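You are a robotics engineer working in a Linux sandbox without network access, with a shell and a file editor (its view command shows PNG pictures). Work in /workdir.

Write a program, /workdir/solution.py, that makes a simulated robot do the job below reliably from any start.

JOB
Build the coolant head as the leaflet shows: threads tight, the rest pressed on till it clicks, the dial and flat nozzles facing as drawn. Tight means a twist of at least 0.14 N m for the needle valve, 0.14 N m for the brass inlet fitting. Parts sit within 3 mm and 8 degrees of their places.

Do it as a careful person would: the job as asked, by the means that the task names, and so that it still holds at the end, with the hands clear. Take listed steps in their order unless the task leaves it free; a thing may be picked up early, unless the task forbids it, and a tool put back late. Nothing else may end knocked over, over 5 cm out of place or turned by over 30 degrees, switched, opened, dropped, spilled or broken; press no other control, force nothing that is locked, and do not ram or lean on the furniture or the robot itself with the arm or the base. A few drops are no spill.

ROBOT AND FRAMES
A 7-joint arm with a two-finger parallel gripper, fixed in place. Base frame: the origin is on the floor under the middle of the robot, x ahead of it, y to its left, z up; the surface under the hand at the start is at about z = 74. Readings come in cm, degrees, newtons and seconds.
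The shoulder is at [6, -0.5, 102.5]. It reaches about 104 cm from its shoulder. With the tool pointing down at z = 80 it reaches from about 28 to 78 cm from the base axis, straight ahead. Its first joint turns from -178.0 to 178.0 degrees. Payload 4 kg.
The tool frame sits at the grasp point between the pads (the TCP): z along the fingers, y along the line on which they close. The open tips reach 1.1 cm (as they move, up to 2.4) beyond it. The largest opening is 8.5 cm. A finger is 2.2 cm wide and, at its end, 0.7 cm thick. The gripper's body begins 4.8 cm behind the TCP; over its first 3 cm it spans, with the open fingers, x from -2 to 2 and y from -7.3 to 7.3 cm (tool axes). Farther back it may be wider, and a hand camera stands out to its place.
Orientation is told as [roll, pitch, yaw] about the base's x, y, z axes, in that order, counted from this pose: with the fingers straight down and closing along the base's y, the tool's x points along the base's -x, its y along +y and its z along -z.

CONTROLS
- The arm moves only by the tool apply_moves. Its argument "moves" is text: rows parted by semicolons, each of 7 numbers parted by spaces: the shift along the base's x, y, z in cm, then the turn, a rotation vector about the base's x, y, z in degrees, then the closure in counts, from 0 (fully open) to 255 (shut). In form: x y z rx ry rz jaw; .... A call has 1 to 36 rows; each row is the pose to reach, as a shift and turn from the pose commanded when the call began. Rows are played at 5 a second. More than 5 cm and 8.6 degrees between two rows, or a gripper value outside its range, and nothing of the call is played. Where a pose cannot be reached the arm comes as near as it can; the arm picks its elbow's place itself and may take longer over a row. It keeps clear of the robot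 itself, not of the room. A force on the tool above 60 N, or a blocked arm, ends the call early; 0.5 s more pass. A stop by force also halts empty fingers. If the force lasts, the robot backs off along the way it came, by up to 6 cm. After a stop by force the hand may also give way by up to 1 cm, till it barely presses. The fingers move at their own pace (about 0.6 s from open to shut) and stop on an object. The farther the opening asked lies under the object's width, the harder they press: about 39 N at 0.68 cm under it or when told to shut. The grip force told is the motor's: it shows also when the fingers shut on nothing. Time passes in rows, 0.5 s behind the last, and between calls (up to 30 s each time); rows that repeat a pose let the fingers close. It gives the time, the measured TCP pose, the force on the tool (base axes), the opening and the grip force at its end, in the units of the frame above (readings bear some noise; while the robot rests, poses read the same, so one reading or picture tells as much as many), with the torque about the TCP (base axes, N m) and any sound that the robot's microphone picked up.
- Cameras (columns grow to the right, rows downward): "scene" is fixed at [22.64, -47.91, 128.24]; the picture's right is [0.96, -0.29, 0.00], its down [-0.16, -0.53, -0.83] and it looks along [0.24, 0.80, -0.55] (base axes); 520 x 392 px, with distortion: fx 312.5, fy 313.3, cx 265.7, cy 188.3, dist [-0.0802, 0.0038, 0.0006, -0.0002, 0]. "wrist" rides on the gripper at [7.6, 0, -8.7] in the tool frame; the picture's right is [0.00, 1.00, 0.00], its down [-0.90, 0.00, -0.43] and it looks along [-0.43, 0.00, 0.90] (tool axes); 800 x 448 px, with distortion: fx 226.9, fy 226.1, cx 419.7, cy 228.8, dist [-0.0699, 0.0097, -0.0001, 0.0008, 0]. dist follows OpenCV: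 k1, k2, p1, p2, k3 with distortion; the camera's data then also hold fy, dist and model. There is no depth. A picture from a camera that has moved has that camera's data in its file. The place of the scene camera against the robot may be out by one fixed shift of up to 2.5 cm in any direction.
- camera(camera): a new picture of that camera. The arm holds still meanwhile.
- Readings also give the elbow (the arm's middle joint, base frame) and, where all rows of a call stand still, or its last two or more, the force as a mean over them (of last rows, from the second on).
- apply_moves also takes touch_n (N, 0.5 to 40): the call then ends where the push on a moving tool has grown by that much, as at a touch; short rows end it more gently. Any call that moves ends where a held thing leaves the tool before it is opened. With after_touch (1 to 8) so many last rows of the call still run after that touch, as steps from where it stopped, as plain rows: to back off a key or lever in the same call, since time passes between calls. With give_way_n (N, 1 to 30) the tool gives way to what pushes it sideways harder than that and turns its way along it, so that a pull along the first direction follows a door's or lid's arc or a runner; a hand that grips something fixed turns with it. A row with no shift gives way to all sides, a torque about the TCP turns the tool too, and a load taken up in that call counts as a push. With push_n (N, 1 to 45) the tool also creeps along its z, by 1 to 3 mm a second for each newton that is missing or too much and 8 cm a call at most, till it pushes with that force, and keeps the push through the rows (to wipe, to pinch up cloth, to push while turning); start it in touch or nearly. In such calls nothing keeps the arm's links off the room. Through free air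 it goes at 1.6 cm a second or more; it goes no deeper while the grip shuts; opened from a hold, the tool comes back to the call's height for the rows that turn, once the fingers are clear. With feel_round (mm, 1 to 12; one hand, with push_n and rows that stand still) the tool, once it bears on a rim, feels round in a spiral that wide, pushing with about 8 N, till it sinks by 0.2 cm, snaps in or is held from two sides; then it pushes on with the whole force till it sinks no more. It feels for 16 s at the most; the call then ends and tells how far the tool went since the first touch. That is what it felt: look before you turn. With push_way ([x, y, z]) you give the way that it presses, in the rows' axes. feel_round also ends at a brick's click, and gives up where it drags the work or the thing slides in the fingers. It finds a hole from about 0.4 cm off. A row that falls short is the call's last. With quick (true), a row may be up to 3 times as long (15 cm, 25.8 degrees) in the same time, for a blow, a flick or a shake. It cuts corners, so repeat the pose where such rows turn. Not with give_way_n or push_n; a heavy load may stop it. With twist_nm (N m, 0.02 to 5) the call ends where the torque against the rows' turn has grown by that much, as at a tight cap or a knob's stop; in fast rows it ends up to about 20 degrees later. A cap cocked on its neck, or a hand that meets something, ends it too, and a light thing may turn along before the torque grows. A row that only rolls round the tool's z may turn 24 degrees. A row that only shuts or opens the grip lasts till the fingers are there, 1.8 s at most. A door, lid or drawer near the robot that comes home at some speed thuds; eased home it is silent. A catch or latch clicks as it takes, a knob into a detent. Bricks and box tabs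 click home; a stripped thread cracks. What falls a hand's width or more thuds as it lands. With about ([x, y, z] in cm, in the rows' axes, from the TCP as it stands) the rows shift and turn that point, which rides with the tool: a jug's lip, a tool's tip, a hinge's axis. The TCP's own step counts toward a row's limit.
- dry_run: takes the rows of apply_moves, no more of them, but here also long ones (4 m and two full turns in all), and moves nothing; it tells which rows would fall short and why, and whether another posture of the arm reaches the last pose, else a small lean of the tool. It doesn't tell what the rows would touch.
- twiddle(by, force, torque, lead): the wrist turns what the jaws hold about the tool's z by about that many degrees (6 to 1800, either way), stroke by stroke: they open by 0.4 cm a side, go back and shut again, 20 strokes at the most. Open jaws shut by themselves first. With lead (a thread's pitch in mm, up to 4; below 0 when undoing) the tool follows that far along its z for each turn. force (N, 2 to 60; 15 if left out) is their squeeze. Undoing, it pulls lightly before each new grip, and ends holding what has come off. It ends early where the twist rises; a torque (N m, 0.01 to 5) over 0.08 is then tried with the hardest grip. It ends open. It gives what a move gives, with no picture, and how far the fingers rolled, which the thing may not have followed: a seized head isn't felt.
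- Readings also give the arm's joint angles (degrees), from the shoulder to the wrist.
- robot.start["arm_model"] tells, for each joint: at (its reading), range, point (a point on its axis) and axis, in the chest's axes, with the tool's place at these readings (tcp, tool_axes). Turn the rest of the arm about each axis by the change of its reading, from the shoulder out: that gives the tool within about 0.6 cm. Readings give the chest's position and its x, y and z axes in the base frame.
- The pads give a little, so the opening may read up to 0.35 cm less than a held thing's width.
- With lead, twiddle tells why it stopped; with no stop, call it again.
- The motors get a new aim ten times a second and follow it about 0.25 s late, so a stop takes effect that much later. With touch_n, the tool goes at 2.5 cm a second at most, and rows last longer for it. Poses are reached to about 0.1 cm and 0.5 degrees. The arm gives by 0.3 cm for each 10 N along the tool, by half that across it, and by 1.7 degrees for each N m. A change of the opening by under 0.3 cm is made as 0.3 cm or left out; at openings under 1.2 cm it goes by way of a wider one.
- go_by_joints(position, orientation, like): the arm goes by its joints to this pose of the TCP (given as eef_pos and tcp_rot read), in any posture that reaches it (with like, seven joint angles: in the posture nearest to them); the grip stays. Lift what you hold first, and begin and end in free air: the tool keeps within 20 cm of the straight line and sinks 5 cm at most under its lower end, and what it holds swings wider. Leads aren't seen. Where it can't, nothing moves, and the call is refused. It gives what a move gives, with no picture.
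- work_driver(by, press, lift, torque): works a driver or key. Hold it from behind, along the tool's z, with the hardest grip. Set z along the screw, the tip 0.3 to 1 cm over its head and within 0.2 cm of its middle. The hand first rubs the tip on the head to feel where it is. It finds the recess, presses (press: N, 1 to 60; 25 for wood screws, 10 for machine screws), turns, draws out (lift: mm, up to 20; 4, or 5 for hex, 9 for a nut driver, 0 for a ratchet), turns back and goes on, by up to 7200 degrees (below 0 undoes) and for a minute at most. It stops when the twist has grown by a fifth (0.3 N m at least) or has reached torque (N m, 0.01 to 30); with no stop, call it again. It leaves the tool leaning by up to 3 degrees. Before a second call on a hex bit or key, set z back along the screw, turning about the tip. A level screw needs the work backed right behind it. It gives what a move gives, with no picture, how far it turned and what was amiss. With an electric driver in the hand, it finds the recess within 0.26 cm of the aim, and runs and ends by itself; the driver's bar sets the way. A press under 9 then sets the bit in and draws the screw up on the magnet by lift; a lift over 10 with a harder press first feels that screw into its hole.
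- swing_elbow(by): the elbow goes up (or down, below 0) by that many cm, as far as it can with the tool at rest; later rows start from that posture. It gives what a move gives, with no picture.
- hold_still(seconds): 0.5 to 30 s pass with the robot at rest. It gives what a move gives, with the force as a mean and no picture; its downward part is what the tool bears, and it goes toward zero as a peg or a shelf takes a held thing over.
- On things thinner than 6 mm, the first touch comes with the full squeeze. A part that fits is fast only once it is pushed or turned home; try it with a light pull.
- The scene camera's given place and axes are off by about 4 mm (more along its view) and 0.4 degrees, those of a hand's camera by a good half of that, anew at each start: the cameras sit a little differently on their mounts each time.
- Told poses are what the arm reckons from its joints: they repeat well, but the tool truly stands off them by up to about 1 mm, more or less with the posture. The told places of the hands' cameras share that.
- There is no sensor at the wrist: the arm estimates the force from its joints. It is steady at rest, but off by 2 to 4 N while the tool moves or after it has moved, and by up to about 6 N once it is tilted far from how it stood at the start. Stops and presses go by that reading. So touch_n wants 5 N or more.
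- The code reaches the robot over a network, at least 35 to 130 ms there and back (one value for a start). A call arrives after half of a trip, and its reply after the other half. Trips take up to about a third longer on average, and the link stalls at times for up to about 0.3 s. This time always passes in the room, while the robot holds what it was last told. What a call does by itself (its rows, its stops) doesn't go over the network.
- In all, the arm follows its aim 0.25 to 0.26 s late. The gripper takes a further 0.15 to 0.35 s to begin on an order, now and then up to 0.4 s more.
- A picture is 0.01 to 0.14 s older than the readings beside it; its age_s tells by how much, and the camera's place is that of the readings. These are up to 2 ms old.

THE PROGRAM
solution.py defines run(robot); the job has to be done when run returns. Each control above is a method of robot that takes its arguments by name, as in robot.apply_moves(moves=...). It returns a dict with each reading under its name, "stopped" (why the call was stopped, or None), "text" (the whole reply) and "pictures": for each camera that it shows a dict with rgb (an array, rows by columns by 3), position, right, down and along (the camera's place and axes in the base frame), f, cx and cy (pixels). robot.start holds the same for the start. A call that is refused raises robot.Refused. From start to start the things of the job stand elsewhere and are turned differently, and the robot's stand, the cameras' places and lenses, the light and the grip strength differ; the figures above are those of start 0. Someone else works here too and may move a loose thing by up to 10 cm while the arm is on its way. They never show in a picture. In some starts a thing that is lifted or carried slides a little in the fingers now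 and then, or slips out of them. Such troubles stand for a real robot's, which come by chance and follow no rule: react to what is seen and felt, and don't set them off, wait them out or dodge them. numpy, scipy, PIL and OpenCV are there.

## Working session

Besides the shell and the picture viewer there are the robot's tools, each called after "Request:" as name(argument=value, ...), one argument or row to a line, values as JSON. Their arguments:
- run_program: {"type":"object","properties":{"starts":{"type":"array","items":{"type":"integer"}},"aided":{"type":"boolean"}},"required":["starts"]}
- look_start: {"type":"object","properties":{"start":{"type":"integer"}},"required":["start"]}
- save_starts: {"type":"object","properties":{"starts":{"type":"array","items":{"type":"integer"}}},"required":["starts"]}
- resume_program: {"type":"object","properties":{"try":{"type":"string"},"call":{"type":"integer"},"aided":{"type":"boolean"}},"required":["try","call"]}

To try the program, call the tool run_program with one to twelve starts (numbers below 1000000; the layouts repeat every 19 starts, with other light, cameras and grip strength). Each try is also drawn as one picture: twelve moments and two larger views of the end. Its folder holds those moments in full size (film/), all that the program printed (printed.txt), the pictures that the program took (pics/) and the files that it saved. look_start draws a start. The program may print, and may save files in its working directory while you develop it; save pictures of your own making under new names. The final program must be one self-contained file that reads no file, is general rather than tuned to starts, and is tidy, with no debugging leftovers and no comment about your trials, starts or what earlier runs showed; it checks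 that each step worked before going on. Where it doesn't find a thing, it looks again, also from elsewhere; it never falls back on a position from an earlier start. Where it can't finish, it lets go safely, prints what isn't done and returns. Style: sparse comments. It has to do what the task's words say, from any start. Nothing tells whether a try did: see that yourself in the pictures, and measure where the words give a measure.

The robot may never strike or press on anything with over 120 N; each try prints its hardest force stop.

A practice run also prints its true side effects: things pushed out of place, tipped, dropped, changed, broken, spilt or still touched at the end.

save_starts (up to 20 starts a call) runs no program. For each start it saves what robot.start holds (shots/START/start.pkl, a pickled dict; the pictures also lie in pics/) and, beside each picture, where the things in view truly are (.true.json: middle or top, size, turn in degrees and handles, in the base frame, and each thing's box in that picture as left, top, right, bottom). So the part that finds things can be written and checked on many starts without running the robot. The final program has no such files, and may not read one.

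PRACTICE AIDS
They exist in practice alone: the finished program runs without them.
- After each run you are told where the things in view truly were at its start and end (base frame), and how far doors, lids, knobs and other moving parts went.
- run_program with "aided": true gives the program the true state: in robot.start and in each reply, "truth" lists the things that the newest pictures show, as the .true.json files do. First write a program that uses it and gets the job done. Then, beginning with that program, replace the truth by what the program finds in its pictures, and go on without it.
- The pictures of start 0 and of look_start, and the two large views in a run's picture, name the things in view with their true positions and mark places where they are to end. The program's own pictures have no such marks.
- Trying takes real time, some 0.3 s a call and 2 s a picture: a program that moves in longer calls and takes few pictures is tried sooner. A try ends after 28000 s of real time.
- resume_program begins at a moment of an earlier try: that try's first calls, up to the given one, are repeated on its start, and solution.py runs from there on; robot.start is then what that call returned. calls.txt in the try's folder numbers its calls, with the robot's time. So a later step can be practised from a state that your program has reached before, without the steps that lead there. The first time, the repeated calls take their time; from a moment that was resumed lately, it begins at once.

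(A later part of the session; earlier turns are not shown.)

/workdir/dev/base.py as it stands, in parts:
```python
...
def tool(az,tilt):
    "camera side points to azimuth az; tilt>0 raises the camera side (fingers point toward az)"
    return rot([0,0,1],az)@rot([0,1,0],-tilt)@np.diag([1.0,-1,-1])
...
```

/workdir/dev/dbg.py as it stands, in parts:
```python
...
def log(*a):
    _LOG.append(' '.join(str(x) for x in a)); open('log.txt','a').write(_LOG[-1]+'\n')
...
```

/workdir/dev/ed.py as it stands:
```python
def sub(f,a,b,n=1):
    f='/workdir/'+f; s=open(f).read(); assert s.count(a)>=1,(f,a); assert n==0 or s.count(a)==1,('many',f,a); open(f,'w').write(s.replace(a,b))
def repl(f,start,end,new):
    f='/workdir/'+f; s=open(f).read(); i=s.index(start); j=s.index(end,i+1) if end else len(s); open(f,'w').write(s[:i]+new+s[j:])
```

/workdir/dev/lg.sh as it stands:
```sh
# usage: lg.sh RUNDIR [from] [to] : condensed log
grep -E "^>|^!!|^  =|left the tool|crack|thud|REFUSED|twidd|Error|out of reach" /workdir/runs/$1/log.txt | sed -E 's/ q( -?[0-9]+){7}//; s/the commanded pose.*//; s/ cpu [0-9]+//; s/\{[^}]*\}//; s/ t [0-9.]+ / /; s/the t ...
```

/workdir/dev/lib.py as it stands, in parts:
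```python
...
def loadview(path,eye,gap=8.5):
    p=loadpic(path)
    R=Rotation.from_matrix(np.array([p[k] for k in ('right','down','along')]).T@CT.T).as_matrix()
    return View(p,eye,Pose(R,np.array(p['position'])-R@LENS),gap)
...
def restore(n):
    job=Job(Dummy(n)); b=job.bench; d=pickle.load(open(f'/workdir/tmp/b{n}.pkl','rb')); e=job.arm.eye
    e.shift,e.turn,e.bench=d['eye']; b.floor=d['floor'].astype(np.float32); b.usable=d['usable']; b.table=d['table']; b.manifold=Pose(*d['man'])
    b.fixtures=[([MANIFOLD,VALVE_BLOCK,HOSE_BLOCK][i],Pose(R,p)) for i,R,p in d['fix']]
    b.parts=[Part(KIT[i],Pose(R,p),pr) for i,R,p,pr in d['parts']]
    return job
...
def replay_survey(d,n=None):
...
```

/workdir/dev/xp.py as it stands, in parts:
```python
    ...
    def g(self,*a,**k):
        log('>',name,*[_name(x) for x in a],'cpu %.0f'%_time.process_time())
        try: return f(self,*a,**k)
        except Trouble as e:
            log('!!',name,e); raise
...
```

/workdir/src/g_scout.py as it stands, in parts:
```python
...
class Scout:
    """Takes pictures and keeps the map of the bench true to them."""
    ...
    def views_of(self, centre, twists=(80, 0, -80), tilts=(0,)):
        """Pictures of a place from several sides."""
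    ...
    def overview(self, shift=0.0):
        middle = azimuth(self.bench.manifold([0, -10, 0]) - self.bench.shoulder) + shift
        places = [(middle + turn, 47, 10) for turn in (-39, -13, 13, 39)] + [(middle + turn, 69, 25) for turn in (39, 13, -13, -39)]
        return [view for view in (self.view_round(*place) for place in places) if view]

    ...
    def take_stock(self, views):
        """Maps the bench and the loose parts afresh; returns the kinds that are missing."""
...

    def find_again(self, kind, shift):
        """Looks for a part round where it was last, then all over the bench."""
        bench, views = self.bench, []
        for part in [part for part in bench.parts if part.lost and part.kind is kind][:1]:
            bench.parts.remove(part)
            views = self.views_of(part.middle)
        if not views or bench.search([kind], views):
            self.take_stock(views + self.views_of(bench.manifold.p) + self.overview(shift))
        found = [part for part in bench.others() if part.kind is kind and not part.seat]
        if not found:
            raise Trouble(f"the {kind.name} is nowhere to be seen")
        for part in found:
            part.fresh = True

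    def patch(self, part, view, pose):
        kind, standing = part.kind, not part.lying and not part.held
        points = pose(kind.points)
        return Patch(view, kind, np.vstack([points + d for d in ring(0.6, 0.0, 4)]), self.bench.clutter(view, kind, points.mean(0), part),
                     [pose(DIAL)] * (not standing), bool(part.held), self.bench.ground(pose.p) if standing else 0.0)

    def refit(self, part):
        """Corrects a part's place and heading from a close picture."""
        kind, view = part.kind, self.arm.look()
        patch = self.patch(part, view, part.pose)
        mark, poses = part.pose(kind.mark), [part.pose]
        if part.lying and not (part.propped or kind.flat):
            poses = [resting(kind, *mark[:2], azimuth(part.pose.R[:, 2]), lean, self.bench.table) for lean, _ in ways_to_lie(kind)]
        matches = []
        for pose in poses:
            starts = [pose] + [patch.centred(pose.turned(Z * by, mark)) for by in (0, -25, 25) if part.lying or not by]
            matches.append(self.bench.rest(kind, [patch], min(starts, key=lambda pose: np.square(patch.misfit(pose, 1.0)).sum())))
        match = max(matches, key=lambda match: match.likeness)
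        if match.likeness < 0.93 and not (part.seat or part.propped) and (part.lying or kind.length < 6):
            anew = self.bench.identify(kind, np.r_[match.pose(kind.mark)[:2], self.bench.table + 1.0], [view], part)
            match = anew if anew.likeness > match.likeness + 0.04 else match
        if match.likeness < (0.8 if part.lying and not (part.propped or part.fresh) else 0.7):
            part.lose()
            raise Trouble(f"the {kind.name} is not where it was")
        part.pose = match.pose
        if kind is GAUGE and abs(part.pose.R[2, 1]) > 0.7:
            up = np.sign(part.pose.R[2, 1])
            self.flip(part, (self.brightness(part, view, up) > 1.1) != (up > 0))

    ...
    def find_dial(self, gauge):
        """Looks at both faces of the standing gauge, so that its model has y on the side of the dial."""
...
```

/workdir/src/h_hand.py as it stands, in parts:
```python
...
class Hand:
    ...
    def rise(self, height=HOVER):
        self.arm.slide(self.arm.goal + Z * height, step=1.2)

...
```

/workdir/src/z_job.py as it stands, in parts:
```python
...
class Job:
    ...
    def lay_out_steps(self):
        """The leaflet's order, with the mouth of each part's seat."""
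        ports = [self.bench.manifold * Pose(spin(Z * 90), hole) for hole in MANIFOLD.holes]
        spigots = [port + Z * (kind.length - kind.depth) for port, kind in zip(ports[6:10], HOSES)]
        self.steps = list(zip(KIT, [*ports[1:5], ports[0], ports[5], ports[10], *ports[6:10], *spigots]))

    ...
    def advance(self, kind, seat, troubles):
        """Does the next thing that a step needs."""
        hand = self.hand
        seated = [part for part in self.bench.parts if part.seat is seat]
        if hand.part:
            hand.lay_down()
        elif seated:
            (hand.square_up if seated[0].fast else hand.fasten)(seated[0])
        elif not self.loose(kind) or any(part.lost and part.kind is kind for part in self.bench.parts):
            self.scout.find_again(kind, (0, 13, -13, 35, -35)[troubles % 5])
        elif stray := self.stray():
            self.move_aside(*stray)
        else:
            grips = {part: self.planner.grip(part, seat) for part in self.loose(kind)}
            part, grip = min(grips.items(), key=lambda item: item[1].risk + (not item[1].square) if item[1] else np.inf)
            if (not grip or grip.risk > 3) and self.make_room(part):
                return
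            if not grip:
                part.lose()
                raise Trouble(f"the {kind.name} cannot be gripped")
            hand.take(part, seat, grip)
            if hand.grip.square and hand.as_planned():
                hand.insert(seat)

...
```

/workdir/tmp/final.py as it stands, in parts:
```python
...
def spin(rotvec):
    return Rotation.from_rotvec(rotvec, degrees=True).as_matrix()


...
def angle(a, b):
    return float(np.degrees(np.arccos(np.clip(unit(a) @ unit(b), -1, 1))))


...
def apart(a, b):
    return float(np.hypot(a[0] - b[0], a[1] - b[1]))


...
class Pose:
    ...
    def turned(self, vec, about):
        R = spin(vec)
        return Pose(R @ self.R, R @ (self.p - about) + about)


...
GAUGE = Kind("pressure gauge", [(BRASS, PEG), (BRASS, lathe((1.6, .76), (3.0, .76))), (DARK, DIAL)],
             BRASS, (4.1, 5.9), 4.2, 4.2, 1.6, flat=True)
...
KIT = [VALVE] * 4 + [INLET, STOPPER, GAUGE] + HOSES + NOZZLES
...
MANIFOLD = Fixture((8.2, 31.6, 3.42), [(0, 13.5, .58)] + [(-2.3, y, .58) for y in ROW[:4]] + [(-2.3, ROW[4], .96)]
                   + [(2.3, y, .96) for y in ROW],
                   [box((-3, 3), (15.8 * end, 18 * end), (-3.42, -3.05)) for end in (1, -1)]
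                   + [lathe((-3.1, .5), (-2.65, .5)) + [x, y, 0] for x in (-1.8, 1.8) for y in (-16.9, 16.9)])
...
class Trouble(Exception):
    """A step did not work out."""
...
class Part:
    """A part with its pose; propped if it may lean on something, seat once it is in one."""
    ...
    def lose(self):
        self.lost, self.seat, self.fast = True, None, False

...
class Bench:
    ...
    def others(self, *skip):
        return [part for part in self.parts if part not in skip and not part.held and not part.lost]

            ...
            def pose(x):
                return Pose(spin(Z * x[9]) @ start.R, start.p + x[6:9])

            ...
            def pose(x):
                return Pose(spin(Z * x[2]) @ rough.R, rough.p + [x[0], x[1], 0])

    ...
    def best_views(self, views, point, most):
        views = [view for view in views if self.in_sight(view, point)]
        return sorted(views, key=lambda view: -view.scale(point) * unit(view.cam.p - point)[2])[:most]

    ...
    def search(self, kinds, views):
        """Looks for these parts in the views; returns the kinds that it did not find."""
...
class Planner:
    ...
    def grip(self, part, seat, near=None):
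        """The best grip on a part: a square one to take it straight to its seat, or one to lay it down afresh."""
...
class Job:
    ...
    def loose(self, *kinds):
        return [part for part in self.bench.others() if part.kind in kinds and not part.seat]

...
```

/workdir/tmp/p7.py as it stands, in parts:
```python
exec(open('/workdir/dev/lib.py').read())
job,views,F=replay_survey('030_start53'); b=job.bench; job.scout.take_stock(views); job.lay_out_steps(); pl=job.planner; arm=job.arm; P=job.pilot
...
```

Request:
run_program(
  starts=[58,59,60,61,62,63],
)

```text
start 58: the program ran to its end; ended at 1763 s after 668 calls; force stops 0; side effects: none; picture: runs/031_start58/film.png
truly, at the start (base frame, cm): needle valve middle [46.8, 39.7, 75.1], turned -103.0 degrees; needle valve middle [64.5, 63.3, 75.1], turned 110.0 degrees; needle valve middle [45.9, 59.7, 75.1], turned 160.0 degrees; needle valve middle [69.0, 31.7, 75.1], turned -84.0 degrees; brass inlet fitting middle [58.1, 59.7, 75.2], turned 166.0 degrees; black stopper middle [39.7, 31.8, 75.0], turned -163.0 degrees; pressure gauge middle [63.1, 33.3, 75.1], turned -53.0 degrees; stub coolant hose middle [66.8, 11.1, 75.0], turned -20.0 degrees; short coolant hose middle [60.8, -1.0, 79.6], turned -97.0 degrees; medium coolant hose middle [58.9, -15.3, 81.1], turned -97.0 degrees; long coolant hose middle [60.1, -5.8, 82.5], turned -97.0 degrees; needle nozzle middle [69.8, 1.7, 74.7], turned -39.0 degrees; round nozzle middle [44.3, -29.2, 74.9], turned -25.0 degrees; flat nozzle middle [58.2, 25.3, 74.8], turned 29.0 degrees; fan nozzle middle [58.4, -27.9, 74.8], turned 47.0 degrees; hose block middle [60.1, -5.8, 75.2], turned -97.0 degrees
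truly, at the end (base frame, cm): needle valve middle [49.2, 28.1, 78.3], turned -129.0 degrees; needle valve middle [49.2, 22.7, 78.3], turned -91.0 degrees; needle valve middle [49.2, 17.3, 78.3], turned -92.0 degrees; needle valve middle [49.2, 11.9, 78.3], turned -113.0 degrees; brass inlet fitting middle [51.5, 33.5, 78.8], turned -135.0 degrees; black stopper middle [49.2, 6.5, 77.4], turned -116.0 degrees; pressure gauge middle [53.8, 6.5, 79.4], turned -89.0 degrees; stub coolant hose middle [53.8, 28.1, 79.2], turned -26.0 degrees; short coolant hose middle [53.8, 22.7, 80.7], turned 8.0 degrees; medium coolant hose middle [53.8, 17.3, 82.1], turned 104.0 degrees; long coolant hose middle [53.8, 11.9, 83.6], turned 97.0 degrees; needle nozzle middle [53.7, 28.0, 84.3], turned 155.0 degrees; round nozzle middle [53.8, 22.7, 86.3], turned 176.0 degrees; flat nozzle middle [57.3, 23.2, 74.8], turned 13.0 degrees; fan nozzle middle [58.4, -27.9, 74.8], turned 47.0 degrees; hose block middle [60.1, -5.8, 75.2], turned -97.0 degrees
trying again: the flat nozzle slipped out
trying again: the flat nozzle slipped out
trying again: the flat nozzle cannot be gripped
trying again: the flat nozzle cannot be gripped
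trying again: the flat nozzle cannot be gripped
trying again: the flat nozzle cannot be gripped
trying again: the flat nozzle cannot be gripped
trying again: the flat nozzle cannot be gripped
trying again: the flat nozzle cannot be gripped
trying again: the flat nozzle cannot be gripped
trying again: the flat nozzle slipped out
giving up: the flat nozzle could not be fitted
not done: flat nozzle, fan nozzle

start 59: the program ran to its end; ended at 1638 s after 648 calls; force stops 0; side effects: none; picture: runs/031_start59/film.png
truly, at the start (base frame, cm): needle valve middle [73.8, 14.8, 75.1], turned -78.0 degrees; needle valve middle [61.0, 19.1, 75.3], turned 103.0 degrees; needle valve middle [52.3, 39.9, 75.1], turned 71.0 degrees; needle valve middle [69.0, 39.8, 75.1], turned 135.0 degrees; brass inlet fitting middle [69.2, 33.6, 75.2], turned 71.0 degrees; black stopper middle [69.8, 4.4, 75.0], turned -89.0 degrees; pressure gauge middle [74.8, -32.5, 75.1], turned -79.0 degrees; stub coolant hose middle [71.8, -22.1, 75.0], turned 70.0 degrees; short coolant hose middle [65.3, -15.7, 79.6], turned -97.0 degrees; medium coolant hose middle [63.6, -30.0, 81.1], turned -97.0 degrees; long coolant hose middle [64.7, -20.5, 82.5], turned -97.0 degrees; needle nozzle middle [52.4, -43.0, 74.7], turned -142.0 degrees; round nozzle middle [41.9, -15.0, 74.9], turned 91.0 degrees; flat nozzle middle [64.5, 0.0, 74.8], turned 139.0 degrees; fan nozzle middle [42.2, -36.2, 74.8], turned 103.0 degrees; valve block middle [61.0, 29.5, 75.2], turned -90.0 degrees
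truly, at the end (base frame, cm): needle valve middle [54.2, 2.7, 78.3], turned -105.0 degrees; needle valve middle [54.2, -8.1, 78.3], turned 124.0 degrees; needle valve middle [54.2, 8.1, 78.3], turned -137.0 degrees; needle valve middle [54.2, -2.7, 78.3], turned -167.0 degrees; brass inlet fitting middle [56.5, 13.5, 78.8], turned -135.0 degrees; black stopper middle [54.2, -13.5, 77.4], turned -171.0 degrees; pressure gauge middle [58.8, -13.5, 79.4], turned -90.0 degrees; stub coolant hose middle [58.8, 8.1, 79.2], turned -116.0 degrees; short coolant hose middle [58.8, 2.7, 80.7], turned -23.0 degrees; medium coolant hose middle [58.8, -2.7, 82.1], turned -98.0 degrees; long coolant hose middle [58.8, -8.1, 83.6], turned -112.0 degrees; needle nozzle middle [58.8, 8.2, 84.3], turned 167.0 degrees; round nozzle middle [58.8, 2.7, 86.3], turned 163.0 degrees; flat nozzle middle [58.8, -2.7, 89.4], turned 87.0 degrees; fan nozzle middle [58.8, -8.1, 92.3], turned 90.0 degrees; hose block middle [64.7, -20.5, 75.2], turned -97.0 degrees
the coolant head is built

start 60: the program ran to its end; ended at 2083 s after 852 calls; force stops 0; side effects: none; picture: runs/031_start60/film.png
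truly, at the start (base frame, cm): needle valve middle [67.3, 25.2, 75.1], turned 58.0 degrees; needle valve middle [51.5, 24.4, 75.1], turned 121.0 degrees; needle valve middle [76.0, 6.5, 75.1], turned 63.0 degrees; needle valve middle [52.8, 40.1, 75.1], turned 24.0 degrees; brass inlet fitting middle [76.9, 14.8, 75.2], turned 12.0 degrees; black stopper middle [75.9, 44.4, 75.0], turned -125.0 degrees; pressure gauge middle [80.0, -11.1, 75.1], turned -148.0 degrees; stub coolant hose middle [63.1, -13.9, 75.0], turned -96.0 degrees; short coolant hose middle [72.0, -10.2, 79.6], turned -90.0 degrees; medium coolant hose middle [72.0, -24.6, 81.1], turned -90.0 degrees; long coolant hose middle [72.0, -15.0, 82.5], turned -90.0 degrees; needle nozzle middle [81.1, -29.0, 74.7], turned 177.0 degrees; round nozzle middle [52.2, -32.1, 74.9], turned -83.0 degrees; flat nozzle middle [51.5, 4.0, 74.8], turned -151.0 degrees; fan nozzle middle [64.2, -32.4, 74.8], turned 115.0 degrees; valve block middle [66.0, 39.5, 75.2], turned -90.0 degrees
truly, at the end (base frame, cm): needle valve middle [59.2, 1.9, 78.3], turned -129.0 degrees; needle valve middle [59.2, 12.7, 78.3], turned -162.0 degrees; needle valve middle [59.2, 7.3, 78.3], turned -163.0 degrees; needle valve middle [59.2, 18.1, 78.3], turned -152.0 degrees; brass inlet fitting middle [61.5, 23.5, 78.8], turned -150.0 degrees; black stopper middle [59.2, -3.5, 77.4], turned 159.0 degrees; pressure gauge middle [63.8, -3.5, 79.4], turned -90.0 degrees; stub coolant hose middle [63.8, 18.1, 79.2], turned -56.0 degrees; short coolant hose middle [63.8, 12.7, 80.7], turned 4.0 degrees; medium coolant hose middle [63.8, 7.3, 82.1], turned -14.0 degrees; long coolant hose middle [63.8, 1.9, 83.6], turned -91.0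 degrees; needle nozzle middle [63.9, 18.2, 84.3], turned -165.0 degrees; round nozzle middle [63.8, 12.7, 86.3], turned -180.0 degrees; flat nozzle middle [63.8, 7.3, 89.4], turned 90.0 degrees; fan nozzle middle [63.8, 1.6, 92.5], turned 130.0 degrees; hose block middle [72.0, -15.0, 75.2], turned -90.0 degrees
trying again: the inlet fitting is not where it was
trying again: the fan nozzle is not where it was
trying again: the fan nozzle cannot be gripped
trying again: the fan nozzle is nowhere to be seen
trying again: the fan nozzle is nowhere to be seen
trying again: the fan nozzle is nowhere to be seen
trying again: the fan nozzle is nowhere to be seen
trying again: the fan nozzle cannot be gripped
trying again: the fan nozzle cannot be gripped
trying again: the fan nozzle is not where it was
trying again: there is no clear way for the hand
trying again: there is no clear way for the hand
giving up: the fan nozzle could not be fitted
not done: fan nozzle

start 61: the program ran to its end; ended at 2453 s after 1033 calls; force stops 0; side effects: none; picture: runs/031_start61/film.png
truly, at the start (base frame, cm): needle valve middle [46.7, 36.7, 75.1], turned 133.0 degrees; needle valve middle [47.1, 31.4, 75.1], turned 166.0 degrees; needle valve middle [59.2, 46.4, 75.1], turned -171.0 degrees; needle valve middle [48.6, 21.3, 75.1], turned 11.0 degrees; brass inlet fitting middle [72.4, 17.7, 75.2], turned 18.0 degrees; black stopper middle [66.9, 49.0, 75.0], turned -84.0 degrees; pressure gauge middle [63.6, -30.3, 75.1], turned -162.0 degrees; stub coolant hose middle [45.1, -14.4, 75.0], turned -77.0 degrees; short coolant hose middle [65.9, -5.5, 79.6], turned -102.0 degrees; medium coolant hose middle [62.8, -19.5, 81.1], turned -102.0 degrees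; long coolant hose middle [64.8, -10.1, 82.5], turned -102.0 degrees; needle nozzle middle [53.7, -32.0, 74.7], turned 119.0 degrees; round nozzle middle [51.8, -42.8, 74.9], turned -166.0 degrees; flat nozzle middle [73.8, 7.3, 74.8], turned 103.0 degrees; fan nozzle middle [44.0, -32.5, 74.8], turned -156.0 degrees; hose block middle [64.8, -10.1, 75.2], turned -102.0 degrees
truly, at the end (base frame, cm): needle valve middle [54.2, 2.3, 78.3], turned -128.0 degrees; needle valve middle [54.2, 7.7, 78.3], turned -117.0 degrees; needle valve middle [54.2, -3.1, 78.3], turned -144.0 degrees; needle valve middle [54.2, 13.1, 78.3], turned -118.0 degrees; brass inlet fitting middle [56.5, 18.5, 78.8], turned -14.0 degrees; black stopper middle [54.2, -8.5, 77.4], turned -161.0 degrees; pressure gauge middle [58.8, -8.5, 79.4], turned -90.0 degrees; stub coolant hose middle [58.8, 13.1, 79.2], turned -157.0 degrees; short coolant hose middle [58.8, 7.7, 80.7], turned -12.0 degrees; medium coolant hose middle [58.8, 2.3, 82.1], turned -102.0 degrees; long coolant hose middle [58.8, -3.1, 83.6], turned -103.0 degrees; needle nozzle middle [58.8, 13.1, 84.3], turned 170.0 degrees; round nozzle middle [58.8, 7.7, 86.3], turned 171.0 degrees; flat nozzle middle [58.8, 2.3, 89.4], turned 90.0 degrees; fan nozzle middle [58.8, -3.1, 92.3], turned 136.0 degrees; hose block middle [64.8, -10.1, 75.2], turned -103.0 degrees
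trying again: on the way, the held thing left the tool; the commanded pose is now the measured one
trying again: on the way, the held thing left the tool; the commanded pose is now the measured one
trying again: on the way, the held thing left the tool; the commanded pose is now the measured one
trying again: the fan nozzle did not go into its seat
trying again: the fan nozzle is not where it was
trying again: the fan nozzle is nowhere to be seen
trying again: the fan nozzle is nowhere to be seen
trying again: the fan nozzle is nowhere to be seen
trying again: the fan nozzle is nowhere to be seen
trying again: the fan nozzle is nowhere to be seen
trying again: the fan nozzle is nowhere to be seen
trying again: the fan nozzle is nowhere to be seen
trying again: the fan nozzle is nowhere to be seen
trying again: the fan nozzle is nowhere to be seen
giving up: the fan nozzle could not be fitted
not done: fan nozzle

start 62: the program ran to its end; ended at 1810 s after 709 calls; force stops 0; side effects: none; picture: runs/031_start62/film.png
truly, at the start (base frame, cm): needle valve middle [52.8, 53.0, 75.1], turned 128.0 degrees; needle valve middle [47.1, 34.6, 75.1], turned -79.0 degrees; needle valve middle [71.1, 34.0, 75.1], turned 129.0 degrees; needle valve middle [46.3, 23.0, 75.1], turned -50.0 degrees; brass inlet fitting middle [68.9, 11.0, 75.2], turned -119.0 degrees; black stopper middle [60.0, 51.2, 75.0], turned 20.0 degrees; pressure gauge middle [49.2, 15.0, 75.1], turned 0.0 degrees; stub coolant hose middle [50.8, 2.6, 75.0], turned 83.0 degrees; short coolant hose middle [74.1, -11.5, 79.6], turned -91.0 degrees; medium coolant hose middle [73.9, -25.9, 81.1], turned -91.0 degrees; long coolant hose middle [74.0, -16.3, 82.5], turned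 -91.0 degrees; needle nozzle middle [63.8, -13.9, 74.7], turned -79.0 degrees; round nozzle middle [64.5, -1.3, 74.9], turned -5.0 degrees; flat nozzle middle [37.9, -8.3, 74.8], turned 50.0 degrees; fan nozzle middle [37.1, -21.6, 74.8], turned -130.0 degrees; hose block middle [74.0, -16.3, 75.2], turned -91.0 degrees
truly, at the end (base frame, cm): needle valve middle [54.2, 7.3, 78.3], turned -146.0 degrees; needle valve middle [54.2, 12.7, 78.3], turned -129.0 degrees; needle valve middle [54.2, 1.9, 78.3], turned -144.0 degrees; needle valve middle [54.2, 18.1, 78.3], turned 154.0 degrees; brass inlet fitting middle [56.5, 23.5, 78.8], turned -135.0 degrees; black stopper middle [54.2, -3.5, 77.4], turned -167.0 degrees; pressure gauge middle [58.8, -3.5, 79.4], turned -90.0 degrees; stub coolant hose middle [58.8, 18.1, 79.2], turned -132.0 degrees; short coolant hose middle [58.8, 12.7, 80.7], turned 6.0 degrees; medium coolant hose middle [58.8, 7.3, 82.1], turned 13.0 degrees; long coolant hose middle [58.8, 1.9, 83.6], turned -16.0 degrees; needle nozzle middle [58.8, 18.1, 84.3], turned 163.0 degrees; round nozzle middle [58.8, 12.8, 86.3], turned 146.0 degrees; flat nozzle middle [58.8, 7.3, 89.4], turned 94.0 degrees; fan nozzle middle [58.8, 1.9, 92.3], turned 90.0 degrees; hose block middle [74.0, -16.3, 75.2], turned -91.0 degrees
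trying again: the needle valve did not go into its seat
trying again: on the way, the held thing left the tool; the commanded pose is now the measured one
the coolant head is built

start 63: the program ran to its end; ended at 1697 s after 643 calls; force stops 0; side effects: none; picture: runs/031_start63/film.png
truly, at the start (base frame, cm): needle valve middle [64.3, 43.5, 75.1], turned 151.0 degrees; needle valve middle [62.9, 78.2, 75.1], turned 111.0 degrees; needle valve middle [67.7, 67.9, 75.1], turned 70.0 degrees; needle valve middle [57.0, 50.0, 75.1], turned 63.0 degrees; brass inlet fitting middle [47.8, 55.1, 75.2], turned 106.0 degrees; black stopper middle [32.6, 58.7, 75.0], turned -168.0 degrees; pressure gauge middle [33.5, 29.3, 75.1], turned 104.0 degrees; stub coolant hose middle [64.1, 30.5, 75.0], turned -154.0 degrees; short coolant hose middle [60.6, 13.7, 79.6], turned -89.0 degrees; medium coolant hose middle [60.9, -0.7, 81.1], turned -89.0 degrees; long coolant hose middle [60.7, 8.9, 82.5], turned -89.0 degrees; needle nozzle middle [59.3, 40.8, 74.7], turned 89.0 degrees; round nozzle middle [49.5, -14.9, 74.9], turned -78.0 degrees; flat nozzle middle [43.0, 31.4, 74.8], turned 146.0 degrees; fan nozzle middle [61.1, -14.7, 74.8], turned -136.0 degrees
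truly, at the end (base frame, cm): needle valve middle [49.2, 43.1, 78.3], turned -143.0 degrees; needle valve middle [49.2, 37.7, 78.3], turned -108.0 degrees; needle valve middle [49.2, 32.3, 78.3], turned -128.0 degrees; needle valve middle [49.2, 26.9, 78.3], turned -129.0 degrees; brass inlet fitting middle [51.5, 48.5, 78.8], turned -135.0 degrees; black stopper middle [49.2, 21.5, 77.4], turned -122.0 degrees; pressure gauge middle [53.8, 21.5, 79.4], turned -90.0 degrees; stub coolant hose middle [53.8, 43.1, 79.2], turned -63.0 degrees; short coolant hose middle [53.8, 37.7, 80.7], turned 31.0 degrees; medium coolant hose middle [53.8, 32.3, 82.1], turned 120.0 degrees; long coolant hose middle [53.8, 26.9, 83.6], turned -59.0 degrees; needle nozzle middle [53.8, 43.0, 84.3], turned 159.0 degrees; round nozzle middle [53.8, 37.7, 86.3], turned 167.0 degrees; flat nozzle middle [53.8, 32.3, 89.4], turned 91.0 degrees; fan nozzle middle [53.8, 26.9, 92.3], turned 90.0 degrees; hose block middle [60.7, 8.9, 75.2], turned -89.0 degrees
the coolant head is built
```

```bash
cd /workdir; for s in 60 61; do echo == $s; n=$(sh dev/lg.sh 031_start$s | grep -n "take fan" | head -1 | cut -d: -f1); sh dev/lg.sh 031_start$s $n $((n+48)); done
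```

```text
== 60
> take fan nozzle G(r0.3 c0.0 t0 w4.0 o6.4 sq0)
 = refit 42 fan nozzle like 0.98 sight 1.00 moved [0.02 0.06 0. ] turn 0.3 
> lay_down
> take fan nozzle G(r0.0 c1.8 t57 w2.1 o4.5 sq1)
 = refit 43 fan nozzle like 0.98 sight 1.00 moved [ 0.13 -0.24 0. ] turn 0.1 
 = inhand 44 fan nozzle like 0.82 -> 0.82 (0.88) lat 0.01 ax 0.05 turn 0.1
 = push 20 lat 0.01 rad 0.02 dz -0.79 CLICK Fz 19.6 sunk 0.97
 = letgo end [ 0. 0.12 -0.97]
> square_up fan nozzle
 = refit 45 fan nozzle like 0.62 sight 0.99 moved [-0.01 0.09 0. ] turn 1.7 
!! square_up the fan nozzle is not where it was
> find_again fan nozzle 
> make_room fan nozzle
> find_again fan nozzle 
> take_stock 
 = stock 14 missing ['fan nozzle'] table 73.97 
!! find_again the fan nozzle is nowhere to be seen
> find_again fan nozzle 
> take_stock 
 = stock 11 missing ['fan nozzle'] table 73.97 
!! find_again the fan nozzle is nowhere to be seen
> find_again fan nozzle 
> take_stock 
 = stock 10 missing ['fan nozzle'] table 73.97 
!! find_again the fan nozzle is nowhere to be seen
> find_again fan nozzle 
> take_stock 
 = stock 11 missing ['fan nozzle'] table 73.97 
!! find_again the fan nozzle is nowhere to be seen
> find_again fan nozzle 
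> take_stock 
 = stock 11 missing [] table 73.97 
> make_room fan nozzle
> find_again fan nozzle 
> make_room fan nozzle
> find_again fan nozzle 
> take fan nozzle G(r1.4 c0.0 t0 w2.1 o4.5 sq0)
 = refit 46 fan nozzle like 0.00 sight 0.98 moved [-3.02 4.26 0. ] turn 20.6 propped
!! take the fan nozzle is not where it was
> find_again fan nozzle 
> take fan nozzle G(r1.8 c0.1 t20 w2.1 o3.7 sq0)
!! take there is no clear way for the hand
> make_room fan nozzle
> take fan nozzle G(r3.3 c0.1 t20 w2.1 o3.7 sq0)
!! take there is no clear way for the hand
== 61
> take fan nozzle G(r0.3 c1.9 t45 w2.1 o4.5 sq1)
 = refit 44 fan nozzle like 0.99 sight 1.00 moved [-0.07 0.07 0. ] turn 0.1 
 = inhand 45 fan nozzle like 0.75 -> 0.76 (0.82) lat -0.01 ax 0.20 turn 0.8
 = push 20 lat 0.01 rad 0.01 dz -0.07 Fz 20.5 sunk 0.14
 = push 20 feel lat 0.21 rad 0.36 dz -0.35 held Fz -3.4 sunk 0.65
 = push 32 lat 0.01 rad 0.05 dz -0.58 Fz 28.8 sunk 1.18
!! insert the fan nozzle did not go into its seat
> lay_down
> take fan nozzle G(r0.0 c1.8 t57 w2.1 o4.5 sq1)
 = refit 46 fan nozzle like 0.99 sight 1.00 moved [-0.56 -0.98 0. ] turn 1.0 
 = inhand 47 fan nozzle like 0.84 -> 0.84 (0.88) lat 0.01 ax 0.05 turn 0.1
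 = push 20 lat 0.02 rad -0.01 dz -0.72 CLICK Fz 20.8 sunk 0.98
 = letgo end [ 0.01 0.15 -0.98]
> square_up fan nozzle
 = refit 48 fan nozzle like 0.60 sight 0.99 moved [-0.05 0.07 0. ] turn 0.8 
!! square_up the fan nozzle is not where it was
> find_again fan nozzle 
> take_stock 
 = stock 14 missing ['fan nozzle'] table 74.04 
!! find_again the fan nozzle is nowhere to be seen
> find_again fan nozzle 
> take_stock 
 = stock 11 missing ['fan nozzle'] table 74.04 
!! find_again the fan nozzle is nowhere to be seen
> find_again fan nozzle 
> take_stock 
 = stock 10 missing ['fan nozzle'] table 74.04 
!! find_again the fan nozzle is nowhere to be seen
> find_again fan nozzle 
> take_stock 
 = stock 11 missing ['fan nozzle'] table 74.04 
!! find_again the fan nozzle is nowhere to be seen
> find_again fan nozzle 
> take_stock 
 = stock 11 missing ['fan nozzle'] table 74.04 
!! find_again the fan nozzle is nowhere to be seen
> find_again fan nozzle 
> take_stock 
 = stock 11 missing ['fan nozzle'] table 74.04 
!! find_again the fan nozzle is nowhere to be seen
> find_again fan nozzle 
> take_stock 
 = stock 11 missing ['fan nozzle'] table 74.04 
!! find_again the fan nozzle is nowhere to be seen
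> find_again fan nozzle 
> take_stock 
 = stock 10 missing ['fan nozzle'] table 74.04 
!! find_again the fan nozzle is nowhere to be seen
> find_again fan nozzle 
```

```bash
cd /workdir; s=58; n=$(sh dev/lg.sh 031_start$s | grep -n "take flat" | head -1 | cut -d: -f1); sh dev/lg.sh 031_start$s $n $((n+70)); cat dev/ov.py
```

```text
> take flat nozzle G(r2.0 c0.1 t20 w4.4 o6.8 sq0)
 = refit 37 flat nozzle like 0.97 sight 1.00 moved [-0.02 0.02 0. ] turn 1.2 
 #532 apply 4r [0 0 4.5 0 0 0 255] p 58.01 25.31 81.15 gap 0.0 stopped in row 4: the held thing left the tool; 
!! take the flat nozzle slipped out
> find_again flat nozzle 
> make_room flat nozzle
> take flat nozzle G(r4.8 c0.1 t20 w4.3 o6.7 sq0)
 = refit 38 flat nozzle like 0.97 sight 1.00 moved [-0.03 -0.01 0. ] turn 2.5 
 #558 apply 4r [0 0 4.5 0 0 0 255] p 57.98 24.49 80.1 gap 0.0 stopped in row 4: the held thing left the tool; 
!! take the flat nozzle slipped out
> find_again flat nozzle 
> make_room flat nozzle
> take flat nozzle G(r6.8 c0.1 t20 w3.9 o6.3 sq0)
 = refit 39 flat nozzle like 0.97 sight 1.00 moved [-0.04 0.04 0. ] turn 2.4 propped
!! take the flat nozzle cannot be gripped
> make_room flat nozzle
> find_again flat nozzle 
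> make_room flat nozzle
> take flat nozzle G(r6.8 c0.1 t20 w3.9 o6.3 sq0)
 = refit 40 flat nozzle like 0.97 sight 1.00 moved [-0.01 -0.01 0. ] turn 2.8 propped
!! take the flat nozzle cannot be gripped
> make_room flat nozzle
> find_again flat nozzle 
> make_room flat nozzle
> take flat nozzle G(r6.8 c0.1 t20 w3.9 o6.3 sq0)
 = refit 41 flat nozzle like 0.97 sight 1.00 moved [-0.05 0.04 0. ] turn 3.2 propped
!! take the flat nozzle cannot be gripped
> make_room flat nozzle
> find_again flat nozzle 
> make_room flat nozzle
> take flat nozzle G(r6.8 c0.1 t20 w3.9 o6.3 sq0)
 = refit 42 flat nozzle like 0.97 sight 1.00 moved [-0.06 0.01 0. ] turn 2.2 propped
!! take the flat nozzle cannot be gripped
> make_room flat nozzle
> find_again flat nozzle 
> make_room flat nozzle
> take flat nozzle G(r6.8 c0.1 t20 w3.9 o6.3 sq0)
 = refit 43 flat nozzle like 0.98 sight 1.00 moved [0.01 0.04 0. ] turn 2.2 propped
 #660 apply 4r [0 0 4.5 0 0 0 255] p 57.89 23.89 80.65 gap 0.0 stopped in row 4: the held thing left the tool; 
!! take the flat nozzle slipped out
import sys,cv2,numpy as np
run=sys.argv[1]; ks=[int(k) for k in sys.argv[2:]]
im=cv2.imread(f'/workdir/runs/{run}/fits.jpg')
T=[cv2.resize(im[k//10*160:k//10*160+160,k%10*160:k%10*160+160],None,fx=1.6,fy=1.6,interpolation=cv2.INTER_CUBIC) for k in ks]
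while len(T)%6 and len(T)>6: T.append(T[0]*0)
cv2.imwrite('/workdir/tmp/v.png',np.vstack([np.hstack(T[i:i+6]) for i in range(0,len(T),6)]))
```

```bash
cd /workdir; python3 dev/ov.py 031_start60 44 45; cp tmp/v.png tmp/a.png; python3 dev/ov.py 031_start61 45 48; cp tmp/v.png tmp/b.png; python3 dev/ov.py 031_start58 37 39;  python3 -c "
import cv2,numpy as np
cv2.imwrite('tmp/v.png',np.hstack([cv2.imread('tmp/%s.png'%k) for k in 'abv']))"; grep -n -B12 -A6 "square_up fan" runs/031_start60/log.txt | cut -c1-190 | head -30
```

```text
776-   #625 go_by dq 0 t 1677.9 p 62.68 0.71 98.9 q -23 28 -2 104 -66 48 -67 F -0.1 -0.4 -4.4 gap 2.08
777-   #626 apply 2r [0.06 0.01 -3.98 0.05 -0.05 0.04 255]  t 1678.9 p 62.73 0.68 94.82 q -24 32 -4 106 -71 45 -59 F 0.3 -1.5 -4.5 gap 2.08
778-   #627 camera
779-  = inhand 44 fan nozzle like 0.82 -> 0.82 (0.88) lat 0.01 ax 0.05 turn 0.1
780-   #628 apply 4r [0.01 -0.01 -1.9 0.04 0.04 0.19 255] {'touch_n': 8} t 1680.5 p 62.77 0.74 92.91 q -25 34 -5 107 -73 44 -55 F -0.8 -1.7 -3.3 gap 2.08
781-   #629 apply 1r [0.03 -0.03 -0.15 0 0 0 255]  t 1681.2 p 62.8 0.7 92.85 q -25 34 -5 107 -74 44 -55 F -1.2 -1.7 -3.6 gap 2.08
782-   #630 apply 7r [0 0 -1.3 0 0 0 255] {'touch_n': 6} t 1683.3 p 62.78 0.79 92.14 q -25 35 -5 107 -75 43 -53 F -1.4 -0.2 -1.8 gap 2.08 stopped in row 7: the force on the tool changed by a
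783-   #631 apply 12r [0 0 0 0 0 0 255] {'push_n': 20, 'push_way': [0, 0, -1]} t 1686.2 p 62.79 0.81 91.35 q -26 36 -6 108 -78 43 -49 F -7.3 0.5 15.5 gap 2.08 heard: snap
784-  = push 20  lat 0.01 rad 0.02 dz -0.79 CLICK  Fz 19.6 sunk 0.97
785-  = letgo end [ 0.    0.12 -0.97]
786-   #632 apply 3r [0 0 0 0 0 0 76]  t 1688.7 p 62.78 0.81 91.37 q -26 36 -6 108 -78 43 -48 F -1.4 -0.6 -2.7 gap 5.95
787-   #633 apply 4r [0 0 4.5 0 0 0 76]  t 1690.0 p 62.8 0.69 94.42 q -24 32 -4 106 -72 45 -58 F -1.4 -1.1 -3.1 gap 5.95
788:> square_up fan nozzle cpu 86
789-   #634 apply 2r [0.01 -0.12 2.57 -0.77 1.21 -0.52 76]  t 1691.2 p 62.85 0.6 97.02 q -22 29 -2 104 -66 47 -66 F -1.1 -1.7 -3.3 gap 5.95
790-   #635 apply 3r [0 0 0 0 0 0 30]  t 1692.8 p 62.86 0.59 97.03 q -22 29 -2 104 -66 47 -66 F -1.1 -1.7 -3.3 gap 7.56
791-   #636 go_by dq 0 t 1695.2 p 62.04 6.09 96.93 q -10 34 -1 81 -33 64 -56 F -0.6 -2.1 -3.7 gap 7.56
792-   #637 go_by dq 0 t 1697.7 p 63.84 1.8 99.45 q 2 39 2 59 -1 82 -45 F -0.2 0.4 -1.0 gap 7.56
793-   #638 camera
794-  = refit 45 fan nozzle like 0.62 sight 0.99 mid [63.84  1.87 92.29] moved [-0.01  0.09  0.  ] turn 1.7 
```

View /workdir/tmp/v.png

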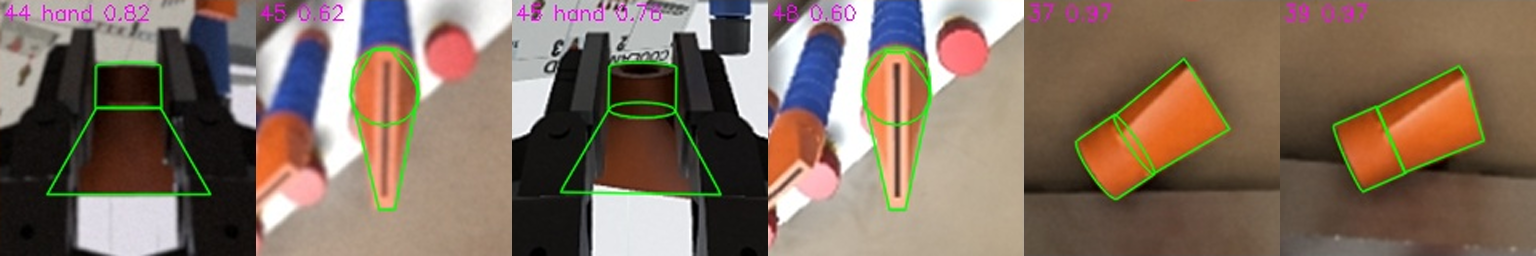

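```bash
cd /workdir; grep -n -A26 "def maps" src/b_view.py; grep -h "refit.*\(flat\|fan\) nozzle" -B4 runs/0{26,29,30,31}_start*/log.txt | grep -A0 "refit" | awk '{print $4,$7}' | sort | uniq -c | sort -k3 -n | head -20; grep -h "= refit" runs/0{26,29,30,31}_start*/log.txt | sed -E 's/.*refit [0-9]+ //; s/ sight.*mid \[ *[-0-9.]+ +[-0-9.]+ +([0-9.]+).*/ \1/' | awk '$NF>77{k=$1; v=$(NF-1); if(!(k in m)||v<m[k])m[k]=v; n[k]++; s[k]+=v} END{for(k in m)print k,n[k],m[k],s[k]/n[k]}'
```

```text
105:    def maps(self):
106-        """How much each pixel looks like each of the kit's colours, and like the bench."""
107-        u, v, grey = chroma(self.rgb)
108-        u, v, grey = u - self.eye.bench[0], v - self.eye.bench[1], grey / self.eye.bench[2]
109-        reddish = ramp(.27 * u - v, -.06, .06)
110-        yellowish = ramp(.32 * v + .12 - u, -.06, .06)
111-        unblue = ramp(v, -.5, -.36)
112-        warmth = (u + v + self.eye.bench[:2].sum()) * grey
113-        black = ramp(-grey, -.8, -.55) * ramp(-warmth, -.17, -.06) * unblue * ramp(-u, -.2, -.1)
114-        return np.stack([
115-            ramp(u, .15, .65) * reddish,
116-            ramp(v, .08, .36) * yellowish,
117-            ramp(u, .1, .42) * (1 - reddish) * (1 - yellowish),
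118-            ramp(-v, .28, .6),
119-            np.maximum(black, cv2.dilate(black, disc(1)) * ramp(-grey, -.75, -.5)),
120-            ramp(-(u + v), .1, .26) * unblue * ramp(-u, 0, .06) * ramp(grey, .55, .8),
121-            ramp(-np.hypot(u, v), -.15, -.08) * ramp(grey, .25, .38)], -1).astype(np.float32)
122-
123-    def spots(self, z, step=0.2):
124-        """Dark round spots on a bright ground, as points in the plane z."""
125-        span = np.arange(-42, 42, step)
126-        grid = [self.cam.p[0], self.cam.p[1], z] + np.stack(np.meshgrid(span, span, [0.0]), -1)[:, :, 0]
127-        light = np.log(np.maximum(self.sample(self.light, grid), 20))
128-        hoop = disc(7) - np.pad(disc(6), 1)
129-        depth = cv2.erode(cv2.GaussianBlur(light, (0, 0), 0.8), hoop) - cv2.GaussianBlur(light, (0, 0), 2.2)
130-        found = grid[peaks(depth, 0.12, 8)]
131-        return found[self.shows(found)][:60]
      1 fan 0.00
    110  
      1 fan 0.60
      1 fan 0.62
      1 fan 0.71
      1 fan 0.78
      1 flat 0.79
      1 fan 0.80
      1 flat 0.83
      1 fan 0.85
      3 flat 0.86
      1 flat 0.88
      2 flat 0.89
      3 flat 0.90
      1 flat 0.91
      2 fan 0.91
      1 flat 0.92
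      1 fan 0.93
      1 flat 0.93
      1 flat 0.94
flat 18 0.79 0.896111
fan 20 0.00 0.839
stub 9 0.93 0.936667
inlet 19 0.87 0.895263
needle 80 0.93 0.969375
long 17 0.97 0.977059
short 19 0.95 0.956316
stopper 19 0.80 0.908421
medium 17 0.96 0.968235
pressure 19 0.89 0.942632
```

```bash
cd /workdir; cat > tmp/e.py <<'EOF'
exec(open('/workdir/dev/ed.py').read())
repl('src/g_scout.py','    def find_again(self','    def patch(self','''    def find_again(self, kind, seat, shift):
        """Looks for a part round where it was last and in its seat, then all over the bench."""
        bench = self.bench
        part = next((part for part in bench.parts if part.lost and part.kind is kind), Part(kind, seat))
        bench.parts = [other for other in bench.parts if other is not part]
        views = self.views_of(part.middle)
        if self.stands_in(part, seat, views):
            return
        if bench.search([kind], views):
            self.take_stock(views + self.views_of(bench.manifold.p) + self.overview(shift))
        found = [part for part in bench.others() if part.kind is kind and not part.seat]
        if not found:
            raise Trouble(f"the {kind.name} is nowhere to be seen")
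        for part in found:
            part.fresh = True

    def stands_in(self, part, seat, views):
        """Takes a lost part back into the map if the views show it in its seat."""
        kind, views, matches = part.kind, self.bench.best_views(views, seat.p + Z, 3), []
        for yaw in range(0, 180, 45 if kind.flat else 180):
            part.pose = start = seat * Pose(spin(Z * yaw), -Z * kind.depth * 0.7)
            patches = [self.patch(part, view, start) for view in views]
            matches.append(fit(patches, lambda x: start.turned(Z * x[0], seat.p) + Z * x[1], np.zeros(2), [1, .04], [40, .5]))
        match = max(matches, key=lambda match: match.likeness)
        if match.likeness < 0.75 or match.sight < 0.3 or match.pose.p[2] > seat.p[2]:
            return False
        part.pose, part.seat, part.lost = match.pose, seat, False
        self.bench.parts.append(part)
        if kind is GAUGE:
            self.find_dial(part)
        return True

''')
sub('src/g_scout.py','''        if match.likeness < (0.8 if part.lying and not (part.propped or part.fresh) else 0.7):''',
'''        if match.likeness < (0.4 if part.seat else 0.8 if part.lying and not (part.propped or part.fresh) else 0.7):''')
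sub('src/z_job.py','self.scout.find_again(kind, (0','self.scout.find_again(kind, seat, (0')
sub('src/h_hand.py','''            part.lose()
            raise Trouble(f"the {part.kind.name} slipped out")''','''            part.lose()
            self.rise()
            raise Trouble(f"the {part.kind.name} slipped out")''')
EOF
python3 tmp/e.py; cat > tmp/p8.py <<'EOF'
exec(open('/workdir/dev/lib.py').read())
Scout.find_dial=lambda s,p: None
for d in sys.argv[1:]:
    job,views,F=replay_survey(d); b=job.bench; job.scout.take_stock(views); job.lay_out_steps(); pl=job.planner
    L=open('/workdir/runs/'+d+'/log.txt').read()
    i=L.index('> find_again fan'); n=L[:i].count(' camera\n')
    late=[loadview(f[:-4],job.arm.eye) for f in F[n:n+14]]
    for name,V in (('late3',late[:3]),('late',late[3:]),('empty',views)):
        out=[]
        for k,(kind,seat) in enumerate(job.steps):
            b.parts=[Part(kd,s-Z*kd.depth) for j,(kd,s) in enumerate(job.steps) if j!=k and name!='empty']
            M=[]; f0=fit
            def fit(*a,**kw): m=f0(*a,**kw); M.append(m); return m
            r=job.scout.stands_in(Part(kind,seat),seat,V); fit=f0
            m=max(M,key=lambda m:m.likeness); out.append('%s%.2f/%.1f/%.1f%s'%(kind.name[:3],m.likeness,m.sight,seat.p[2]-m.pose.p[2],'*'*r))
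        print(d,name,*out)
EOF
python3 tmp/p8.py 031_start60 & python3 tmp/p8.py 031_start61; wait
```

```text
031_start60 late3 nee0.84/0.5/1.9* nee0.84/0.3/2.0* nee0.80/0.3/2.2* nee0.90/0.3/2.3 inl0.91/0.5/1.5* sto0.72/0.0/2.3 pre0.95/0.4/1.4* stu0.82/0.6/2.4* sho0.92/0.6/2.1* med0.54/0.5/0.6 lon0.74/0.3/1.1 nee0.81/0.8/1.1* rou0.91/0.9/0.8* fla0.97/0.9/0.8* fan0.94/0.9/0.5*
031_start60 late nee0.84/0.3/2.1* nee0.86/0.3/2.2* nee0.91/0.3/2.0* nee0.92/0.3/2.0* inl0.84/0.3/1.7 sto0.80/0.0/2.2 pre0.92/0.3/1.7 stu0.81/0.4/2.3* sho0.91/0.3/1.4* med0.95/0.3/1.5* lon0.65/0.4/1.5 nee0.81/0.6/1.1* rou0.91/0.8/1.2* fla0.96/0.8/0.8* fan0.89/0.9/0.8*
031_start60 empty nee0.00/0.1/4.3 nee0.00/0.1/4.3 nee0.00/0.1/4.3 nee0.00/0.1/4.3 inl0.00/0.1/3.9 sto0.00/0.0/2.9 pre0.01/0.5/7.1 stu0.00/1.0/6.0 sho0.00/1.0/9.0 med0.00/1.0/10.9 lon0.00/1.0/14.8 nee0.03/0.9/7.3 rou0.00/1.0/9.4 fla0.00/1.0/14.9 fan0.00/1.0/5.9
031_start61 late3 nee0.77/0.5/1.9* nee0.31/0.1/4.2 nee0.78/0.4/2.1* nee0.94/0.3/1.6* inl0.85/0.4/2.0* sto0.86/0.0/1.9 pre0.85/0.3/1.3* stu0.86/0.5/2.3* sho0.94/0.5/2.2* med0.84/0.3/1.4 lon0.80/0.2/2.1 nee0.82/0.8/1.1* rou0.90/0.9/1.0* fla0.95/0.9/0.8* fan0.89/0.9/1.0*
031_start61 late nee0.94/0.3/1.8* nee0.93/0.3/1.8* nee0.96/0.3/1.6* nee0.95/0.3/1.7* inl0.70/0.2/2.3 sto0.65/0.0/2.2 pre0.88/0.5/1.5* stu0.86/0.3/2.3* sho0.92/0.3/1.5* med0.97/0.4/2.2* lon0.95/0.6/2.3* nee0.85/0.5/1.2* rou0.91/0.8/1.2* fla0.96/0.9/0.7* fan0.95/1.0/0.9*
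031_start61 empty nee0.00/0.1/4.3 nee0.00/0.1/4.3 nee0.00/0.1/4.3 nee0.00/0.1/4.3 inl0.00/0.1/3.7 sto0.00/0.0/2.9 pre0.34/0.5/3.1 stu0.00/1.0/5.3 sho0.00/1.0/9.0 med0.00/1.0/11.8 lon0.00/1.0/14.2 nee0.02/0.9/7.2 rou0.00/1.0/9.5 fla0.00/1.0/14.8 fan0.02/1.0/5.0
```

```bash
cd /workdir; cat > tmp/p9.py <<'EOF'
exec(open('/workdir/dev/lib.py').read())
def gs(g): return 'None' if not g else '(r%.1f t%.0f w%.1f sq%d)'%(g.risk,angle(g.tool.R[:,2],-Z),g.width,g.square)
for n in sys.argv[1:]:
    if '_' in n: job,views,F=replay_survey(n); b=job.bench; job.scout.take_stock(views)
    else: job=restore(int(n)); b=job.bench; b.table=b.manifold.p[2]-MANIFOLD.height
    job.lay_out_steps(); pl=job.planner; out=[]
    for part in job.loose(*KIT):
        step,parts=KIT.index(part.kind),b.parts
        if not any(apart(seat.p, part.middle) < 15 for _, seat in job.steps[:step]): continue
        b.parts = [Part(kind, seat - Z * kind.depth) for kind, seat in job.steps[:step]] + job.loose(*KIT[step:])
        later=pl.grip(part,job.steps[step][1]); b.parts=parts
        if not later or later.risk>.9: out.append('%s later%s now%s'%(part.kind.name[:9],gs(later),gs(pl.grip(part,None))))
    print(n,*out,sep=' | ',flush=True)
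EOF
(python3 tmp/p9.py 031_start58 19 20 21 22 23 24 25 26 27 > tmp/o1.txt 2>&1 &  python3 tmp/p9.py 28 29 30 31 32 33 34 35 36 37 > tmp/o2.txt 2>&1; wait); cat tmp/o1.txt tmp/o2.txt
```

```text
031_start58 | flat nozz later(r2.0 t20 w4.4 sq0) now(r1.8 t0 w4.4 sq0)
19
20 | flat nozz later(r2.0 t20 w4.4 sq0) now(r1.7 t0 w4.0 sq0)
21 | flat nozz later(r1.2 t20 w2.1 sq0) now(r0.7 t20 w2.1 sq0)
22
23
24 | stub hose later(r1.2 t20 w6.8 sq0) now(r0.9 t0 w6.8 sq0)
25 | inlet fit later(r1.6 t0 w2.6 sq0) now(r1.6 t0 w2.6 sq0) | needle no later(r1.5 t20 w2.4 sq0) now(r1.2 t0 w2.1 sq0)
26 | needle no later(r0.9 t0 w2.1 sq0) now(r1.5 t20 w2.1 sq0)
27
28 | needle no later(r1.8 t20 w2.0 sq0) now(r1.7 t0 w2.1 sq0)
29
30
31 | stub hose later(r1.1 t28 w2.0 sq1) now(r0.0 t0 w6.8 sq0) | inlet fit later(r1.1 t0 w2.6 sq0) now(r1.1 t0 w2.6 sq0)
32 | stopper later(r1.0 t0 w3.1 sq0) now(r1.0 t0 w3.1 sq0) | flat nozz later(r1.6 t0 w4.0 sq0) now(r1.6 t0 w4.0 sq0)
33
34 | stub hose later(r6.1 t62 w2.3 sq0) now(r1.4 t0 w6.8 sq0)
35 | pressure  later(r1.1 t28 w4.2 sq1) now(r0.0 t0 w7.1 sq0)
36 | stub hose later(r1.0 t0 w6.8 sq0) now(r1.0 t0 w6.8 sq0) | stopper later(r1.3 t28 w2.0 sq1) now(r0.3 t0 w2.0 sq0)
37
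```

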